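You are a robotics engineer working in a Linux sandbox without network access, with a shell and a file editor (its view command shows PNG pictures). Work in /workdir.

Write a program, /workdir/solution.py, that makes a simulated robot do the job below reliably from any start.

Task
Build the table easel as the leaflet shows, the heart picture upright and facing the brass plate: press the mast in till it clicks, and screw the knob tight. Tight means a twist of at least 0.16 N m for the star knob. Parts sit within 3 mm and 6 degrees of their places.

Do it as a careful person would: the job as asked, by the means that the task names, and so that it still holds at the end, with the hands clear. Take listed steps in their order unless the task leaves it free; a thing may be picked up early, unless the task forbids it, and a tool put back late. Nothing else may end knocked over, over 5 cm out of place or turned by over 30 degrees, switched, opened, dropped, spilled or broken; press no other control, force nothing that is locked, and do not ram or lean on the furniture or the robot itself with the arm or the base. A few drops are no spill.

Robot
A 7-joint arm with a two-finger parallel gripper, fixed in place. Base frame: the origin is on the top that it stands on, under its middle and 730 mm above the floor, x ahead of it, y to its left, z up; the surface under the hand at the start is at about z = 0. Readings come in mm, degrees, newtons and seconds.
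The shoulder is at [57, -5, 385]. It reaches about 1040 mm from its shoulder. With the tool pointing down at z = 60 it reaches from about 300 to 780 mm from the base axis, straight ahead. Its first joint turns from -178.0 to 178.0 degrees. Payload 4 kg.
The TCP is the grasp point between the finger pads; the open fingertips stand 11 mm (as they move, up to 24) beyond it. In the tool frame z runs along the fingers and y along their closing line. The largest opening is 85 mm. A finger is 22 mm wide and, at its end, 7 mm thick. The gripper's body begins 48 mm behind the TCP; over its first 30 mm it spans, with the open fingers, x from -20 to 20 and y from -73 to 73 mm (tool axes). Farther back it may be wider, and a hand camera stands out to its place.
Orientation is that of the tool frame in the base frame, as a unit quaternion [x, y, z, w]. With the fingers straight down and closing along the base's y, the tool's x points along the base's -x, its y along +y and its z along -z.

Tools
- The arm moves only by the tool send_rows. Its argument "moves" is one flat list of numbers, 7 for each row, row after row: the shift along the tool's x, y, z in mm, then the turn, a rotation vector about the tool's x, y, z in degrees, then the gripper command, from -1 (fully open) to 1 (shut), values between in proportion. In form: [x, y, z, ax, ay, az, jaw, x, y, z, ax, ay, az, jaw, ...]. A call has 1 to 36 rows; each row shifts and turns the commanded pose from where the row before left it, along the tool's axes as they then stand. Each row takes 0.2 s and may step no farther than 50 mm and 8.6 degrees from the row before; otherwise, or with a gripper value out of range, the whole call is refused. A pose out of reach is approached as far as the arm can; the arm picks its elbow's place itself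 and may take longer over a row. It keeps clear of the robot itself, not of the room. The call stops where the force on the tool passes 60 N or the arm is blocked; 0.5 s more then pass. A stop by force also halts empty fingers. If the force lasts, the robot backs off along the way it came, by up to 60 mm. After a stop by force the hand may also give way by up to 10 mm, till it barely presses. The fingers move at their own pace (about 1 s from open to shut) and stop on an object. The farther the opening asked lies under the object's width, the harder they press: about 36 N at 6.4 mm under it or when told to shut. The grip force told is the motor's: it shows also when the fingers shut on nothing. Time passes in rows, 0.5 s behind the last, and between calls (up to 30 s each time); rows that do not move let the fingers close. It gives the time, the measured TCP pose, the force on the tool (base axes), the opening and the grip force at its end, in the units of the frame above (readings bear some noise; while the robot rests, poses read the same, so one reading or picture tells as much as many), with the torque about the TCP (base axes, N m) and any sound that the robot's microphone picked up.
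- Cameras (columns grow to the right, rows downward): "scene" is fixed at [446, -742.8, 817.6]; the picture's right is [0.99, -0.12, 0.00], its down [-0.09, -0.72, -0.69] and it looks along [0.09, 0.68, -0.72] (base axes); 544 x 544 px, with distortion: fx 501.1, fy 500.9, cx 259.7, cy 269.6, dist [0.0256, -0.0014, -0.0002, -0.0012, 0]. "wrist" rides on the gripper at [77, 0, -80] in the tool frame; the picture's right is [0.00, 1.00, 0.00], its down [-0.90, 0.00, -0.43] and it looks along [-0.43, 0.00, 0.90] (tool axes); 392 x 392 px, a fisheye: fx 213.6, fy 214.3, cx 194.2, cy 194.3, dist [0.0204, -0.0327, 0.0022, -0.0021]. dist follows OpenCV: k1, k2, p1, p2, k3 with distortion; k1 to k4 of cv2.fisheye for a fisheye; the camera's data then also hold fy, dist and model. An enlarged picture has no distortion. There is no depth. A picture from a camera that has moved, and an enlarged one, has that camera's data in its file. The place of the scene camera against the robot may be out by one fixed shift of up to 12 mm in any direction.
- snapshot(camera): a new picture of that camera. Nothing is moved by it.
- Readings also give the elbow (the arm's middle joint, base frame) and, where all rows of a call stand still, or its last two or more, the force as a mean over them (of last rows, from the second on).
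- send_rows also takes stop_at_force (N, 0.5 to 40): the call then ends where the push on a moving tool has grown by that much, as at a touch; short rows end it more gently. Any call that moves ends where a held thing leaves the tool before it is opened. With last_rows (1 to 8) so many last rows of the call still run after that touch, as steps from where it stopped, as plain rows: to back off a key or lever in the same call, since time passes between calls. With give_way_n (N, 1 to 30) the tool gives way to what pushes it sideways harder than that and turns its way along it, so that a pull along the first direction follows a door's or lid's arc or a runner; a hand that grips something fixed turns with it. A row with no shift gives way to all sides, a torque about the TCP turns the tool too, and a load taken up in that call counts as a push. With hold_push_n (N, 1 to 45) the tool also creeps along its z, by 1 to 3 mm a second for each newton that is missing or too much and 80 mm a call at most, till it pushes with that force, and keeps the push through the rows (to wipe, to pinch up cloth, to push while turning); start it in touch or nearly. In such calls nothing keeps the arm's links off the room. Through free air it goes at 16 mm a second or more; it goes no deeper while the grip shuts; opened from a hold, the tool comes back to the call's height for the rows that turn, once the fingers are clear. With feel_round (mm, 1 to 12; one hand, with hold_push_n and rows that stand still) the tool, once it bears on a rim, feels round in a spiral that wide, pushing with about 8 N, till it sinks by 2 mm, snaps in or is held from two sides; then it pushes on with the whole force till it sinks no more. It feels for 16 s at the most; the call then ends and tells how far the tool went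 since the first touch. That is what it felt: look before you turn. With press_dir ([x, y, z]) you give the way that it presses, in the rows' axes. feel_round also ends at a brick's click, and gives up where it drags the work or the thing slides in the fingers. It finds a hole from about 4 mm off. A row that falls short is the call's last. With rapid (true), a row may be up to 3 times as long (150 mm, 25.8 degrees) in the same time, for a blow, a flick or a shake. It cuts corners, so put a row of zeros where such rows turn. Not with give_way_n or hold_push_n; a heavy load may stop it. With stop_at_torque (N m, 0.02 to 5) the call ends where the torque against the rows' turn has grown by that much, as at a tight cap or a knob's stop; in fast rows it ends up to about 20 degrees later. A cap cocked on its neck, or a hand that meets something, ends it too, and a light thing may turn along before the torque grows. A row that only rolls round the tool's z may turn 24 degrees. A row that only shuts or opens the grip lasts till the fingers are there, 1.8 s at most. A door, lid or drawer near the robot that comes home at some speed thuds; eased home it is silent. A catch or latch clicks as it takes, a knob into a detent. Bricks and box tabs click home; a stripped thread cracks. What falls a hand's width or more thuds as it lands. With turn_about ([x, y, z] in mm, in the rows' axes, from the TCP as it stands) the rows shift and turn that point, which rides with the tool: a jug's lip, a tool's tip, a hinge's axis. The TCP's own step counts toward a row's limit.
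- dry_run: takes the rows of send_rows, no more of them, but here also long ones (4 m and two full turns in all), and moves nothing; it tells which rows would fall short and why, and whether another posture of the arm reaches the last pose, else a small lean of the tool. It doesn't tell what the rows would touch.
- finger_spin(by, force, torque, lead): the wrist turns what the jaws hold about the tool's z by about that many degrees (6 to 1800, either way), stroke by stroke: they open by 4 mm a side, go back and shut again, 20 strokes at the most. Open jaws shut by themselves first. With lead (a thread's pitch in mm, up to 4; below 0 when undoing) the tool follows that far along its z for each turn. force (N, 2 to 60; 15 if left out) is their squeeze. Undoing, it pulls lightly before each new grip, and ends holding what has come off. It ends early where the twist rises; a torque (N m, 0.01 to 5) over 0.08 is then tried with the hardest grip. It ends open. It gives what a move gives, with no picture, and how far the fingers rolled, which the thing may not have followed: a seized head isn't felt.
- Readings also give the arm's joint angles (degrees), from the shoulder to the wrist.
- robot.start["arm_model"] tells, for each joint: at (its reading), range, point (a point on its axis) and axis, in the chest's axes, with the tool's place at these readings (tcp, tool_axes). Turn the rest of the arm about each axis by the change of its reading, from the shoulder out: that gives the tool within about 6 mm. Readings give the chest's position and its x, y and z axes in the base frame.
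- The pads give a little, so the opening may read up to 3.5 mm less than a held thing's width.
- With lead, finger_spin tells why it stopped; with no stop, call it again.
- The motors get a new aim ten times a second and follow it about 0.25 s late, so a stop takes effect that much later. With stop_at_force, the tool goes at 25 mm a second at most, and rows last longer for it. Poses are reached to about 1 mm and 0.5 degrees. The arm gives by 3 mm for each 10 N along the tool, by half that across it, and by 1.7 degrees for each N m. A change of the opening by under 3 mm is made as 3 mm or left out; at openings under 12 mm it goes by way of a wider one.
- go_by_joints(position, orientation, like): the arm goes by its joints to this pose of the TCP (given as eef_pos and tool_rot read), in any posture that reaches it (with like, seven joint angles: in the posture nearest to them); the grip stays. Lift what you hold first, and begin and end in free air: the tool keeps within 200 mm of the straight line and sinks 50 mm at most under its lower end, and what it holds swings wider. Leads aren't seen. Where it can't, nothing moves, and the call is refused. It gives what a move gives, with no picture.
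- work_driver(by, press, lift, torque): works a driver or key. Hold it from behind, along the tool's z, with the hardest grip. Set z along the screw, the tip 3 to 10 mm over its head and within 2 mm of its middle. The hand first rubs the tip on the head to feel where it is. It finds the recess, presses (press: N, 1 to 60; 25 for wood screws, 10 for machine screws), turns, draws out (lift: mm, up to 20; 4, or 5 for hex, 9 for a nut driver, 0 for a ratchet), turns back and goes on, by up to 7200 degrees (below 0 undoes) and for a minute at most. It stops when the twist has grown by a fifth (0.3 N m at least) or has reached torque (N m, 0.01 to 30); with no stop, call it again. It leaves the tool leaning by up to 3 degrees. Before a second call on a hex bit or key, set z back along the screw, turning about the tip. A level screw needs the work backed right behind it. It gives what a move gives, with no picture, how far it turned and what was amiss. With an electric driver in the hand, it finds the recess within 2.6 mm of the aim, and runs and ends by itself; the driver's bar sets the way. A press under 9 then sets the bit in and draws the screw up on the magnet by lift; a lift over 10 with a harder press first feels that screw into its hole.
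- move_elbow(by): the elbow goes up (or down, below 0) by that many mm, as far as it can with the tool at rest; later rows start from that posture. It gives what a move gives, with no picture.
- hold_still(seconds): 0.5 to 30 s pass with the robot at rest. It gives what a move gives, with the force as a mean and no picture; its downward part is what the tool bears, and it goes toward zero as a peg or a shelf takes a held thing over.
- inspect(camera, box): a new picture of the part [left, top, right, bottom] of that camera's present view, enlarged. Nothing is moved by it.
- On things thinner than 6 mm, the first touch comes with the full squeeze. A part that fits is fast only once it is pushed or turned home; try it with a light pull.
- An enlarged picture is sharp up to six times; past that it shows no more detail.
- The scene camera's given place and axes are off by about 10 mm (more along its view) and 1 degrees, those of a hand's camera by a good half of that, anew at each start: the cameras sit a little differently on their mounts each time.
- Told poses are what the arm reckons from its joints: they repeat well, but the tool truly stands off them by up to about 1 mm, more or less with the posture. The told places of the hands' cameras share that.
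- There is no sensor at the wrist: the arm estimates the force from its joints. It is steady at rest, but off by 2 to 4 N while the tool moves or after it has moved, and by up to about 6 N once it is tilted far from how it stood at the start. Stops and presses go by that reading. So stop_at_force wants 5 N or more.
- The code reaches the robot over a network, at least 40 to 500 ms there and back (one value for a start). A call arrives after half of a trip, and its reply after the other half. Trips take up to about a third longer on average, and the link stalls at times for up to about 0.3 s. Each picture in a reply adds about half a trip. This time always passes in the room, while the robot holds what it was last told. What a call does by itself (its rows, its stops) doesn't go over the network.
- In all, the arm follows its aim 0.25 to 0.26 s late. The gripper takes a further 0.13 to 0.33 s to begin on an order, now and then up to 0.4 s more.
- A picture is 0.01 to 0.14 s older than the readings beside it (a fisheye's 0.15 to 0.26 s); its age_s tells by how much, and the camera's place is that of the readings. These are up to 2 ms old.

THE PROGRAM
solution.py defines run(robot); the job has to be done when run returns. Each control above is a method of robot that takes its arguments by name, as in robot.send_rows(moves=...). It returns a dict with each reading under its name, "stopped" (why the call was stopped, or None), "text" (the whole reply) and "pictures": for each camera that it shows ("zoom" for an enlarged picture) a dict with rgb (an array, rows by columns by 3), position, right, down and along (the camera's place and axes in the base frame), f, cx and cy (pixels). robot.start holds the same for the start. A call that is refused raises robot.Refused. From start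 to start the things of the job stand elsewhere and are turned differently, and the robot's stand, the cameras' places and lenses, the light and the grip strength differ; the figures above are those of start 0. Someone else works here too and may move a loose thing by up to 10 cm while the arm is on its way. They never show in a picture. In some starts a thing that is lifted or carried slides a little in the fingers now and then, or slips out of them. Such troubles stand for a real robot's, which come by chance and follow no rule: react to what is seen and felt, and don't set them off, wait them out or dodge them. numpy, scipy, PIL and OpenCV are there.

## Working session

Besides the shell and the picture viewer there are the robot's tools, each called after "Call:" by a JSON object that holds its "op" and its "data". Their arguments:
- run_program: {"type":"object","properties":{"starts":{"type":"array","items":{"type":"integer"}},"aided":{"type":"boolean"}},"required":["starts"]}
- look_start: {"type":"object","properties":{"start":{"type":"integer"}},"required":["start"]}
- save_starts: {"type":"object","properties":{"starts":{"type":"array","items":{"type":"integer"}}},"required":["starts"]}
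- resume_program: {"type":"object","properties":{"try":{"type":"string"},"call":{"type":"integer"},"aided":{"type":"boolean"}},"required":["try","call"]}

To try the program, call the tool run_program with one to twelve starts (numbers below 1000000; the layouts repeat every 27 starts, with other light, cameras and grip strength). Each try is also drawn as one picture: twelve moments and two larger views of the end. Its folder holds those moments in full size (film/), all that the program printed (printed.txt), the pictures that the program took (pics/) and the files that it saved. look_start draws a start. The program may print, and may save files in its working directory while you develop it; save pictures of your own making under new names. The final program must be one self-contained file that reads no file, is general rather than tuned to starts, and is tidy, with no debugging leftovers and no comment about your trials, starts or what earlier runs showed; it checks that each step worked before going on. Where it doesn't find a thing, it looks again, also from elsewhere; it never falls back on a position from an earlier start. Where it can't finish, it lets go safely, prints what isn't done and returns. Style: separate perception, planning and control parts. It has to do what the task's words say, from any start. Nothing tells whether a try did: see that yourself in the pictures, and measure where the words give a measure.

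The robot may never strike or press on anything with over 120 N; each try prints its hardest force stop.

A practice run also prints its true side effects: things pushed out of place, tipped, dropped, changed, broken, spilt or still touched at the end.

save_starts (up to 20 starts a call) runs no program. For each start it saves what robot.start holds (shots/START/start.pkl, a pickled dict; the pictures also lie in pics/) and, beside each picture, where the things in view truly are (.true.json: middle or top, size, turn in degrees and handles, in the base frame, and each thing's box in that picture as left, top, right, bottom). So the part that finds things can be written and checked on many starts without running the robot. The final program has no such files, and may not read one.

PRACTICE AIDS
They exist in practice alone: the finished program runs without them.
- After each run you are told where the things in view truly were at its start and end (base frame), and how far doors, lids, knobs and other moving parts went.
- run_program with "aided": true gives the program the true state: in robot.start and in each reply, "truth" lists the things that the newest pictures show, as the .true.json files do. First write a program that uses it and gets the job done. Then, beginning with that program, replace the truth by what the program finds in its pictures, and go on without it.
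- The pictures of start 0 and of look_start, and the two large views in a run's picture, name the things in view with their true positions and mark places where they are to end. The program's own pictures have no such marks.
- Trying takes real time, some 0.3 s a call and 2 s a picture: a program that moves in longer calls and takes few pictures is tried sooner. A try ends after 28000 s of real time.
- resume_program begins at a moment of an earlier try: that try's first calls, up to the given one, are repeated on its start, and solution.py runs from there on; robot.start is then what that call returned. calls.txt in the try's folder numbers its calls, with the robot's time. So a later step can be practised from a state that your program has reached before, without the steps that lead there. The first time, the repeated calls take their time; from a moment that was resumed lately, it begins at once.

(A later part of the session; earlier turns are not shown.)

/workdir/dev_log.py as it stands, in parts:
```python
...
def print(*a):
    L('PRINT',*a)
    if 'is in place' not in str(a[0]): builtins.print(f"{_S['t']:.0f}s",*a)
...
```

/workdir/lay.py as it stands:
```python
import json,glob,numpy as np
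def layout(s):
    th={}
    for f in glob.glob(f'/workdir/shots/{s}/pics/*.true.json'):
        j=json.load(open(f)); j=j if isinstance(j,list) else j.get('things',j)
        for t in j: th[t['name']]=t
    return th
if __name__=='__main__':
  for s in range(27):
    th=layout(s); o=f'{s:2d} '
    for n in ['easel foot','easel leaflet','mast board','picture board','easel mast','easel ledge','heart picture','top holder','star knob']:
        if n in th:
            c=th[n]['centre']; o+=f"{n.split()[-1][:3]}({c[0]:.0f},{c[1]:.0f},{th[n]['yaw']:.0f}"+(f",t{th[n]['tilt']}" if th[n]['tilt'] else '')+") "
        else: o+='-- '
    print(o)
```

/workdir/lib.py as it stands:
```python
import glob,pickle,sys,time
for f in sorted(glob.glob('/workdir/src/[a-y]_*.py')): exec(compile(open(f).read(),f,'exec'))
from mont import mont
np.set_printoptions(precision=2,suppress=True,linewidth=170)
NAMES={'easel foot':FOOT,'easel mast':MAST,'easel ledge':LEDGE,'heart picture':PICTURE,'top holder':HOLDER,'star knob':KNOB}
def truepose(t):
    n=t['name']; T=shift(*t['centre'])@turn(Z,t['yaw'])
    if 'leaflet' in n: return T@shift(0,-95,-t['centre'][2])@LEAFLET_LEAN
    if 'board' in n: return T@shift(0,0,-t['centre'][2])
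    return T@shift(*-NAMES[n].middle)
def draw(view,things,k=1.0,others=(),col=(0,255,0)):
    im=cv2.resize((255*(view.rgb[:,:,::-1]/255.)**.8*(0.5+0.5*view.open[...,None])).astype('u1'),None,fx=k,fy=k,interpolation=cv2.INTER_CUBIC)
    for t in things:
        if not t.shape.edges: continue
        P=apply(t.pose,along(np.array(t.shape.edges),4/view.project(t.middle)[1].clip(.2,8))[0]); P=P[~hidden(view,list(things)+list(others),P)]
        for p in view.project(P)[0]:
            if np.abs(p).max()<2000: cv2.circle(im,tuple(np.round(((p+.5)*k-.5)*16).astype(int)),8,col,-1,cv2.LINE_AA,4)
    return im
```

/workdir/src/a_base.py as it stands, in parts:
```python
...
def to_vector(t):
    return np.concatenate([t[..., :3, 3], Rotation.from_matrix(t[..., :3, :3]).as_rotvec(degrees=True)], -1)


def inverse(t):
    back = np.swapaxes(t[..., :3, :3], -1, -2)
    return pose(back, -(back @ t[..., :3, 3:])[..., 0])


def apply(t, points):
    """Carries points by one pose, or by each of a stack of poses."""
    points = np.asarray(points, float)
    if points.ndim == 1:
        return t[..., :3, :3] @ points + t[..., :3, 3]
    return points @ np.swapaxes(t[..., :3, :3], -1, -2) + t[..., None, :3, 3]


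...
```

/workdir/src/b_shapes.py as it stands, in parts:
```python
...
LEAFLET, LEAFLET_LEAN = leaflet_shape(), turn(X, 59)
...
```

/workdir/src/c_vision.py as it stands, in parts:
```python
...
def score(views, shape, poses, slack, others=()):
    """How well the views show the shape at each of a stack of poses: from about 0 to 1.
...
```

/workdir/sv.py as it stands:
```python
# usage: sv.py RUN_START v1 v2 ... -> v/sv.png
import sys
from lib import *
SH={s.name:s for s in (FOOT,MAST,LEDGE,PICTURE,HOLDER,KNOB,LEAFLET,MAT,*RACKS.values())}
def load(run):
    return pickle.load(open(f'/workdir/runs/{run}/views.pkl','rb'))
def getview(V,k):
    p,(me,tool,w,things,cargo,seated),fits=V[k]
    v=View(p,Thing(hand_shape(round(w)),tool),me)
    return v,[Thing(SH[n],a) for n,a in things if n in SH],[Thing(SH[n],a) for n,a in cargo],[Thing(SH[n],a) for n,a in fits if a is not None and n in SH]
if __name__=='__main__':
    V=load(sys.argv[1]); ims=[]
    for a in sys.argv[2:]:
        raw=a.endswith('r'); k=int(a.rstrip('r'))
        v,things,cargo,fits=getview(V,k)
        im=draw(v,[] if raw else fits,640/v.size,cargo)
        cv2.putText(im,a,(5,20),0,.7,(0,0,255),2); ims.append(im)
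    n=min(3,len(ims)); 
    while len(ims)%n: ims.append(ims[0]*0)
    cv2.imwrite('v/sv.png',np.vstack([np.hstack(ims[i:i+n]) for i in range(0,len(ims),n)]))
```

```bash
cd /workdir && head -12 runs/015_start0/log.txt | cut -c1-200; echo; grep -E "search (ledge|leaflet)" runs/015_start22/log.txt; echo; cat runs/015_start15/log.txt | cut -c1-170 | sed -n 14,175p
```

```text
   10     swing [ 431. -110.  506.] [-24.   3.  -8.  86.   0.  81.  -0.] dq 8.0  
   16     swing [415. 155. 506.] [ 12.   3. -12.  86.   0.  80.  -1.] dq 12.0  
   17   search leaflet n=8 v7 0.39 [388.6 247.2 174.2]  3s
   17   search foot n=8 v7 0.40 [468.  -79.5  32.1] err [-4.  -0.5  6.1] yaw -0.1 tilt 0.5/0 3s
   17 PRINT Giving up: there is no place to look from. Not fitted: mast, ledge, picture, top holder, star knob.

   15   search leaflet n=8 v7 0.36 [ 319.1 -329.6  171.3]  3s
   45   search ledge n=8 v11 0.47 [ 867.6 -292.7    8. ] err [ 3.6 -1.7 -8. ] yaw 1.2 tilt 15.8/17 1s

   41   search picture n=8 v11 0.63 [ 71.7 476.8  66.1] err [-1.3  0.8 -1.9] yaw -0.2 tilt 0.3/0 3s
   41   search mat n=8 v11 0.62 [ 55.  395.9   4.6]  1s
   41   search mast n=8 v11 0.44 [647.9 420.1  96. ] err [-0.1  1.1  1. ] yaw 1.1 tilt 0.8/0 1s
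   41   search mat n=8 v11 0.39 [652.4 339.6   5.1]  1s
   41   search ledge n=8 v11 0.56 [561.2 261.   18.6] err [1.2 1.  0.6] yaw -0.1 tilt 8.8/0 1s
   41   search top holder n=8 v11 0.35 [ 30.7 393.5  15.9] err [ 1.7 -3.5 -2.1] yaw 3.1 tilt 14.1/0 1s
   41   search star knob n=8 v11 0.55 [765.7 334.8  20.4] err [-1.3  1.8  0.4] yaw -3.4 tilt 1.7/0 1s
   41 GRASP mast [  0.   0. 132.] lean 8 w14 +32
   55     swing [634. 423. 242.] [ 39.  62.  -1.  34.   8.  79. 122.] dq 1.0  
   57   search mast n=1 v12 0.41 [648.5 418.5  95.2] err [ 0.5 -0.5  0.2] yaw 0.5 tilt 0.5/0 0s
   57 GRASP mast [  0.   0. 132.] lean 8 w14 +32
   64     line 85 {'stop_at_force': 12} off [-0.8  0.  -0.1] 0.4 F [ 2.1 -1.1  0.6]  
   65     grip 14.1 33.8 [2.3, -1.2, 0.7] 
   67   in hand v13 [ 0.6 -0.3 -0.1 -0.1  0.4 -0. ] 0.39 err [ 0.4 -0.8  0.4] yaw -0.4 tilt 0.1/0
   67 DEST [367.8 330.   30.1] True
   73     swing [365. 331. 222.] [ 51.  30.  -2. 104.  12.  44. 101.] dq 2.0  
   74   in hand v14 [-0.  -0.   0.1  0.1  0.1 -0.1] 0.41 err [-0.  -0.3  0. ] yaw -0.4 tilt 0.2/0
   74   easel v15 0.23 err [0.3 0.3 0.1] yaw -0.3 tilt 0.0/0
   74 DEST [367.5 330.3  30.1] True
   77     line 28 {'stop_at_force': 6.0} off [ 0.3  0.1 21.6] 0.5 F [ 1.9  1.5 -1.3] STOP 
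   78   in hand v16 [ 0.4 -0.1  0.   0.2  0.2 -0.1] 0.40 err [-0.6  0.5  0.2] yaw 0.2 tilt 0.5/0
   81     line 23 {'stop_at_force': np.float64(6.0)} off [-0.2 -0.2  3.4] 0.3 F [1.3 1.3 2. ] STOP 
   83     line 10 {'stop_at_force': 22} off [0.4 1.6 9.5] 0.2 F [-0.5 -1.1 18.5]  
   85     line 20 {'stop_at_force': 14} off [ 0.9 -0.  12.1] 0.4 F [-0.9 -3.8 24.5]  snap
   90   easel v17 0.25 err [ 0.3 -0.1  0.3] yaw -0.3 tilt 0.0/0
   90   sits v18 True [ 1.7  0.4 -0.7  0.1 -0.6  1. ] 0.46 err [ 0.5 -0.1 -0.4] yaw 0.7 tilt 0.6/0
   90 PRINT The mast is in place.
   90 GRASP ledge [-58.    0.   11.5] lean 17 w52.8 +24
  101     swing [494. 311. 113.] [ 29.  50. -24.  98.  58.  40.  40.] dq 1.0  
  104   search ledge n=1 v19 0.54 [560.6 259.7  18.3] err [ 0.6 -0.3  0.3] yaw -0.3 tilt 0.2/0 0s
  104 GRASP ledge [-50.    0.   11.5] lean 15 w52.8 +32
  112     line 85 {'stop_at_force': 12} off [-1.3  0.1  0.2] 0.3 F [ 1.4 -0.8  0.6]  
  114     grip 53.2 33.8 [1.3, -0.4, 0.8] 
  116   in hand v20 [-0.2  0.2 -0.2 -0.1  0.1 -0.4] 0.43 err [-0.1  0.3  0.6] yaw 0.0 tilt 0.3/0
  116 DEST [366.  319.8  51.6] True
  120     swing [312. 336. 357.] [ 44.  18. -26.  99.  26.  66.  82.] dq 1.0  
  122   in hand v21 [ 0.8 -0.1  3.6 -0.1  3.6  0.1] 0.45 err [0.1 0.2 0.6] yaw 0.5 tilt 3.3/3
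  122   easel v22 0.32 err [ 0.2 -0.4  0. ] yaw -0.3 tilt 0.1/0 mast [-0.  0.  0. -0. -0. -0.]
  122 DEST [364.2 319.6  52. ] True
  131     line 157 {'stop_at_force': 6.0} off [0.3 0.1 2.8] 0.1 F [3.  0.3 2.1] STOP 
  135   easel v23 0.24 err [ 0.3 -0.  -0.2] yaw -0.3 tilt 0.1/0 mast [-0.  0.  0. -0. -0. -0.]
  135   sits v24 True [ 0.3 -0.   0.8 -0.1 -0.2 -0. ] 0.40 err [-0.5 -0.1  0.6] yaw -0.3 tilt 0.2/0
  135 PRINT The ledge is in place.
  135 GRASP picture [39.   0.  83.5] lean 0 w16 +32
  139     swing [ 33. 476. 192.] [ 77.  40. -25.  97.  21.  48.  70.] dq 0.0  
  142   search picture n=1 v25 0.24 [ 74.  477.   67.2] err [ 1.   1.  -0.8] yaw -0.1 tilt 0.4/0 0s
  142 GRASP picture [39.   0.  83.5] lean 0 w16 +32
  148     line 85 {'stop_at_force': 12} off [ 0.3 -0.3  0.2] 0.3 F [-0.1 -0.1  0.7]  
  150     grip 16.0 33.1 [-0.4, -0.1, 0.5] 
  152   in hand v26 [-4.1  1.5  9.7 -0.5  3.  -1.5] 0.17 err [  5.    1.8 -10.3] yaw 1.5 tilt 2.8/0
  152 DEST [360.9 308.9  64.6] True
  161     swing [404. 295. 380.] [ 39.  22.   0.  84.  -2.  75. -58.] dq 0.0  
  164   in hand v27 [ 7.5  0.   6.1  0.5  1.5 -0.5] 0.20 err [  0.3  -1.9 -12.8] yaw 2.0 tilt 1.6/2
  164   easel v28 0.31 err [ 1.3  0.4 -0.3] yaw -0.3 tilt 0.0/0 mast [ 0.  0.  0.  0. -0.  0.] ledge [ 0.   0.   0.   0.   0.  -0.2]
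  164 DEST [361.7 309.4  63.8] True
  167     line 12 {'stop_at_force': 6.0} off [-0.2  0.3 -0.4] 0.2 F [2.6 1.  2.2]  
  171   easel v29 0.32 err [ 1.1  0.2 -0. ] yaw -0.2 tilt 0.0/0 mast [-0.   0.1  0.   0.  -0.   0. ] ledge [ 0.  -0.2  0.   0.  -0.   0. ]
  171   sits v30 True [-2.4 -1.   0.2 -0.5  2.3  0. ] 0.31 err [ 1.3 -0.2 -0.4] yaw -0.2 tilt 2.4/0
  171 PRINT The picture is in place.
  171 GRASP top holder [ 0.  13.  11.5] lean 1 w56 +32
  182     swing [287. 381. 304.] [ 48.  20. -25. 106.  28.  49.  56.] dq 0.0  
  188     swing [ 40. 385. 118.] [ 58.  51. -51. 117.  61.  42. 166.] dq 1.0  
  191   search top holder n=1 v31 0.39 [ 28.6 397.6  17.2] err [-0.4  0.6 -0.8] yaw 0.2 tilt 0.1/0 0s
  191 GRASP top holder [ 0.   0.  11.5] lean 0 w53 +32
  205     swing [ 29. 398. 117.] [ 78.  42. -23. 115.  32.  29. -83.] dq 2.0  
  207   search top holder n=1 v32 0.59 [ 28.4 397.4  17.7] err [-0.6  0.4 -0.3] yaw 0.1 tilt 0.2/0 0s
  207 GRASP top holder [0. 0. 9.] lean 0 w53 +32
  213     line 86 {'stop_at_force': 12} off [ 0.1  0.8 -0.2] 0.3 F [2.5 0.6 1.6]  
  215     grip 52.8 33.0 [2.8, 0.6, 1.6] 
  217   in hand v33 [ 0.2 -0.2 -0.3  0.   0.2 -0.2] 0.51 err [-0.3  0.4 -0.5] yaw 0.1 tilt 0.2/0
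  217 DEST [365.1 320.4 175. ] True
  231     swing [365. 320. 294.] [ 46.  24.  -0.  97.  -0.  58. 116.] dq 0.0  
  233   in hand v34 [0.1 0.  2.4 0.4 0.3 0.3] 0.48 err [-0.2 -0.   0.1] yaw -0.6 tilt 0.9/0
  233   easel v35 0.28 err [ 0.2 -0.3 -0. ] yaw -0.3 tilt 0.1/0 mast [ 0. -0.  0. -0. -0. -0.] ledge [ 0.1 -0.1  0.   0.  -0.   0.1] picture [-0.1 -0.  -0.  -0.1 -0.  -0.
  233 DEST [364.2 319.9 174.9] True
  237     line 33 {'stop_at_force': 6.0} off [0.  0.1 2.9] 0.4 F [3.2 1.2 1.9] STOP 
  241   easel v36 0.18 err [ 0.4 -0.  -0.2] yaw -0.3 tilt 0.0/0 mast [-0.  0. -0.  0. -0.  0.] ledge [ 0.2 -0.1  0.   0.  -0.   0.1] picture [-0.1  0.  -0.   0.  -0.1 -0.
  241   sits v37 True [-0.1 -0.  -0.5 -2.  -0.   0.5] 0.55 err [ 0.4  0.3 -0.7] yaw 0.2 tilt 2.0/3
  241 PRINT The top holder is in place.
  241 GRASP star knob [ 0.  0. 14.] lean 14 w32 +24
  264     swing [745. 323. 121.] [  39.   73.   48.   44.  -53.   64. -159.] dq 2.0  
  266   search star knob n=1 v38 0.64 [765.5 332.2  22.4] err [-1.5 -0.8  2.4] yaw -0.3 tilt 1.1/0 0s
  266 GRASP star knob [ 0.  0. 14.] lean 15 w32 +32
  279     line 84 {'stop_at_force': 12} off [-0.2 -0.7 -0.3] 0.2 F [1.8 1.6 2.7]  
  280     grip 0.0 27.7 [1.8, 1.3, 2.5] 
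  284 PRINT The star knob: the fingers didn't shut on it.
  284 GRASP star knob [ 0.  0. 14.] lean 15 w32 +32
  293   search star knob n=1 v39 0.06 [767.3 373.1  22. ] err [ 20.3 -20.9   2. ] yaw -18.9 tilt 0.7/0 0s
  297     swing [679. 250. 320.] [  20.   43.    2.   61.   -7.   62. -157.] dq 2.0  
  298   search star knob n=1 v40 0.50 [747.2 393.4  19.4] err [ 0.2 -0.6 -0.6] yaw -1.1 tilt 0.8/0 0s
  298 GRASP star knob [ 0.  0. 14.] lean 22 w32 +24
  308     swing [714. 375. 115.] [  49.   70.   48.   62.  -61.   48. -147.] dq 2.0  
  310   search star knob n=1 v41 0.59 [745.4 392.3  21.4] err [-1.6 -1.7  1.4] yaw -0.2 tilt 1.7/0 0s
  310 GRASP star knob [ 0.  0. 14.] lean 17 w32 +24
  323     line 84 {'stop_at_force': 12} off [0.3 0.3 0.3] 0.2 F [1.  2.  2.1]  
  324     grip 31.9 33.6 [1.8, 2.4, 1.4] 
  326   in hand v42 [ 1.1 -0.1 -1.4  0.7  3.8  0.3] 0.38 err [-2.5 -2.4  2.7] yaw -0.7 tilt 2.3/1
  326 DEST [225.  450.    0.1] False
  335     line 64  off [-1.7  0.5 -0.9] 0.2 F [-0.3  0.8 -1.5]  
  346     swing [222. 451.  58.] [80. 56. -2. 95. 30. 40. 45.] dq 2.0  
  347   in hand v43 [-2.3 -0.2  2.6  0.1 -1.3 -1.7] 0.21 err [-0.1  0.3  0.7] yaw -8.5 tilt 1.4/2
  347 DEST [225.  450.    0.1] False
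  355     line 10 {'stop_at_force': 6.0} off [0.1 0.4 2.8] 0.3 F [2.5 0.1 2.1] STOP 
  358 GRASP star knob [ 0.  0. 14.] lean 0 w32 +32
  362     swing [224. 450. 115.] [ 69.  45.  -2. 100.   4.  35.  77.] dq 3.0  
  364   search star knob n=1 v44 0.57 [223.3 451.4  14.8] err [-1.7  1.4  3.8] yaw -0.2 tilt 2.1/0 0s
  364 GRASP star knob [ 0.  0. 14.] lean 2 w32 +32
  371     line 85 {'stop_at_force': 12} off [ 0.  -0.3 -0.4] 0.2 F [0.7 0.4 2.1]  
  373     grip 31.9 33.9 [0.6, 0.6, 2.3] 
  375   in hand v45 [ 0.6  0.   0.8 -1.4  5.9  0.2] 0.49 err [-2.3  1.1  3.7] yaw -0.4 tilt 5.0/0
  375 DEST [225.  450.    0.1] False
  385     swing [226. 451.  60.] [70. 54. -1. 93.  2. 39. 19.] dq 1.0  
  386   in hand v46 [-3.  -0.6  2.6  0.8 -8.5 -1.6] 0.38 err [-0.5  0.5  0.6] yaw -5.2 tilt 8.6/5
  386 DEST [367.6 330.  201.3] True
  389     swing [369. 330. 307.] [47. 23.  1. 96. -2. 58. 26.] dq 1.0  
  391   in hand v47 [-0.2  0.2 -0.1  0.   0.4 -0. ] 0.27 err [-0.5 -0.5  0.6] yaw -11.2 tilt 0.7/4
  391   easel v48 0.29 err [ 0.3  0.6 -0.2] yaw -0.4 tilt 0.0/0 mast [ 0.  0. -0. -0.  0.  0.] ledge [ 0.1  0.  -0.  -0.  -0.  -0. ] picture [-0.2  0.   0.   0.1  0.  -0.
  391 DEST [367.6 330.6 201.3] True
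  394     line 8 {'stop_at_force': 6.0} off [-0.4 -0.4  2.6] 0.2 F [ 1.4 -0.1  6.4]  
  401     spin [368.9, 331.2, 231.0] None | fingers rolled: 60.0
  405   easel v49 0.23 err [ 0.8  0.6 -0.2] yaw -0.3 tilt 0.1/0 mast [ 0. -0. -0. -0.  0. -0.] ledge [ 0.2  0.1 -0.  -0.  -0.  -0.1] picture [-0.2 -0.1  0.   0.  -0.   0.
  405   sits v50 False [ 1.6 -0.1  4.1 -1.4  1.5 12.2] 0.55 err [1.6 0.3 3.7] yaw 0.9 tilt 2.0/0
  405 PRINT The star knob: it doesn't show in its place.
  405 GRASP star knob [ 0.  0. 14.] lean 2 w32 +32
  408     swing [373. 332. 319.] [ 46.  26.  -1.  90.  -0.  67. -22.] dq 1.0  
  410   search star knob n=1 v51 0.59 [369.8 330.9 215.6] err [1.8 0.9 3.6] yaw 1.0 tilt 2.3/0 0s
  410 GRASP star knob [ 0.  0. 14.] lean 2 w32 +32
  417     line 85 {'stop_at_force': 12} off [-0.9 -0.1  0.1] 0.3 F [1.2 0.8 0.7]  
  418     grip 31.9 33.7 [1.0, 0.8, 1.3] 
  419     line 30  off [-0.4 -0.7 -0.8] 0.4 F [  0.4   1.6 -18.7]  
  420   in hand v52 [-1.9  0.1  4.4  0.1  1.6  0.2] 0.40 err [ 0.1 -0.3  0.1] yaw -0.3 tilt 1.2/3
  420 DEST [367.9 330.7 201.3] True
  423     swing [369. 331. 257.] [ 46.  29.  -1.  96.  -0.  56. -34.] dq 1.0  
  424   in hand v53 [-0.  -0.  -0.   1.4  0.4 -0. ] 0.45 err [ 0.3 -0.5 -0.3] yaw 0.5 tilt 1.0/4
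  424   easel v55 0.15 err [-10.8   7.1 -22.9] yaw 4.3 tilt 0.0/4 mast [ 0. -0. -0.  0.  0. -0.] ledge [-0.   0.1 -0.  -0.   0.   0.6] picture [ 0.1  0.1 -0.   0.  -0.   
  424 DEST [365.2 344.8 201.6] True
  427     line 23  off [0.5 0.2 0.3] 0.4 F [  2.   -1.5 -14.9]  
  428     line 8 {'stop_at_force': 6.0} off [ 1.3 -0.   7.3] 0.6 F [  3.4   0.3 -15.6] STOP 
  429   in hand v56 [ 2.4 -0.2 -3.1  0.4  6.7 -0.7] 0.46 err [2.8 0.3 3. ] yaw 0.2 tilt 7.2/3
  431     line 4  off [-0.4  0.4 -1.9] 0.1 F [  1.5   0.2 -15.7]  
  432     line 11 {'stop_at_force': np.float64(7.5)} off [0.8 0.6 9.1] 0.2 F [  2.9   0.5 -14.7] STOP 
  433   in hand v57 [ 0.6 -0.  -0.1  0.5  5.5 -0.4] 0.49 err [3.3 0.2 2.8] yaw -0.3 tilt 5.3/2
  434     line 3  off [-0.9 -0.6 -1.9] 0.1 F [  1.3   0.3 -17.3]  
  435     line 9 {'stop_at_force': np.float64(9.0)} off [0.4 0.5 8.1] 0.4 F [  2.9   1.1 -14.7] STOP 
  436   in hand v58 [ 0.2 -0.1  0.3  0.7  3.6 -0.5] 0.51 err [3.  0.3 3. ] yaw -0.3 tilt 3.8/2
  438     line 3  off [-0.5  0.5 -1.9] 0.2 F [  1.1   0.3 -17.6]  
  439     line 17  off [-0.5  0.4 -1.7] 0.1 F [  0.2  -0.3 -20.2]  
  439 PRINT The star knob: it stuck 6 mm above its place.
  439 DEST [225.  450.    0.1] False
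  446     line 50  off [-0.3 -0.5 -1.8] 0.1 F [  1.3   0.3 -19.7]  
  448     swing [259. 463. 225.] [ 63.  45.   1.  76.  -6.  72. -34.] dq 5.0 the force on the tool passed its limit at 73 N (the readings are from after the stop); the co
  449     line 168  off [ 29.5  12.  161.3] 5.6 F [ 0.6 -3.  -1.6] stopped in row 3: the force on the tool passed its limit at 67 N (the readings are from after the stop)
  449 PRINT The star knob: the arm fell short of its aim.
  449 DEST [225.  450.    0.1] False
  456     swing [257. 466. 218.] [ 65.  46.   1.  75.  -5.  72. -36.] dq 15.0 the force on the tool passed its limit at 76 N (the readings are from after the stop); the c
  456 PRINT The star knob: the arm fell short of its aim.
  456 DEST [225.  450.    0.1] False
  463     swing [257. 468. 218.] [ 65.  46.   1.  75.  -5.  72. -36.] dq 15.0 the force on the tool passed its limit at 67 N (the readings are from after the stop); the c
  463 PRINT The star knob: the arm fell short of its aim.
  463 DEST [225.  450.    0.1] False
  471     swing [253. 472. 221.] [ 66.  46.   1.  74.  -5.  72. -37.] dq 16.0 the force on the tool passed its limit at 82 N (the readings are from after the stop); the c
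  471 PRINT The star knob: it slipped out of the fingers.
```

```bash
cd /workdir && export OMP_NUM_THREADS=1 OPENBLAS_NUM_THREADS=1; python3 sv.py 015_start15 25 26 27 44 47 50; cat > t4.py <<'EOF'
from sv import *
from lay import layout
for s in (0,13,22,15):
    V=load(f'015_start{s}'); vs=[getview(V,k)[0] for k in range(8)]
    at=[a for n,a in V[7][2] if n=='leaflet'][0]; print(s,apply(at,LEAFLET.middle),to_vector(at@inverse(LEAFLET_LEAN)))
    t=layout(s).get('easel leaflet')
    if t: T=truepose(t); print(' true',to_vector(T@inverse(LEAFLET_LEAN)),score(vs,LEAFLET,T[None],3))
EOF
python3 t4.py
```

```text
0 [388.56 247.24 174.2 ] [ 283.66  351.49   83.25    0.65   -1.32 -134.77]
 true [427.18 151.82   0.    -0.    -0.    45.  ] [0.54]
13 [461.52 259.1  167.36] [ 354.23  358.87   74.19    1.04   -2.32 -132.89]
22 [ 319.14 -329.57  171.31] [ 424.2  -223.93   82.17    0.53    0.4   135.  ]
 true [ 436.18 -245.82    0.     -0.     -0.    135.  ] [0.32]
15 [420.92  -1.57 175.1 ] [ 398.18  146.86   87.94   -1.15    0.38 -171.72]
```

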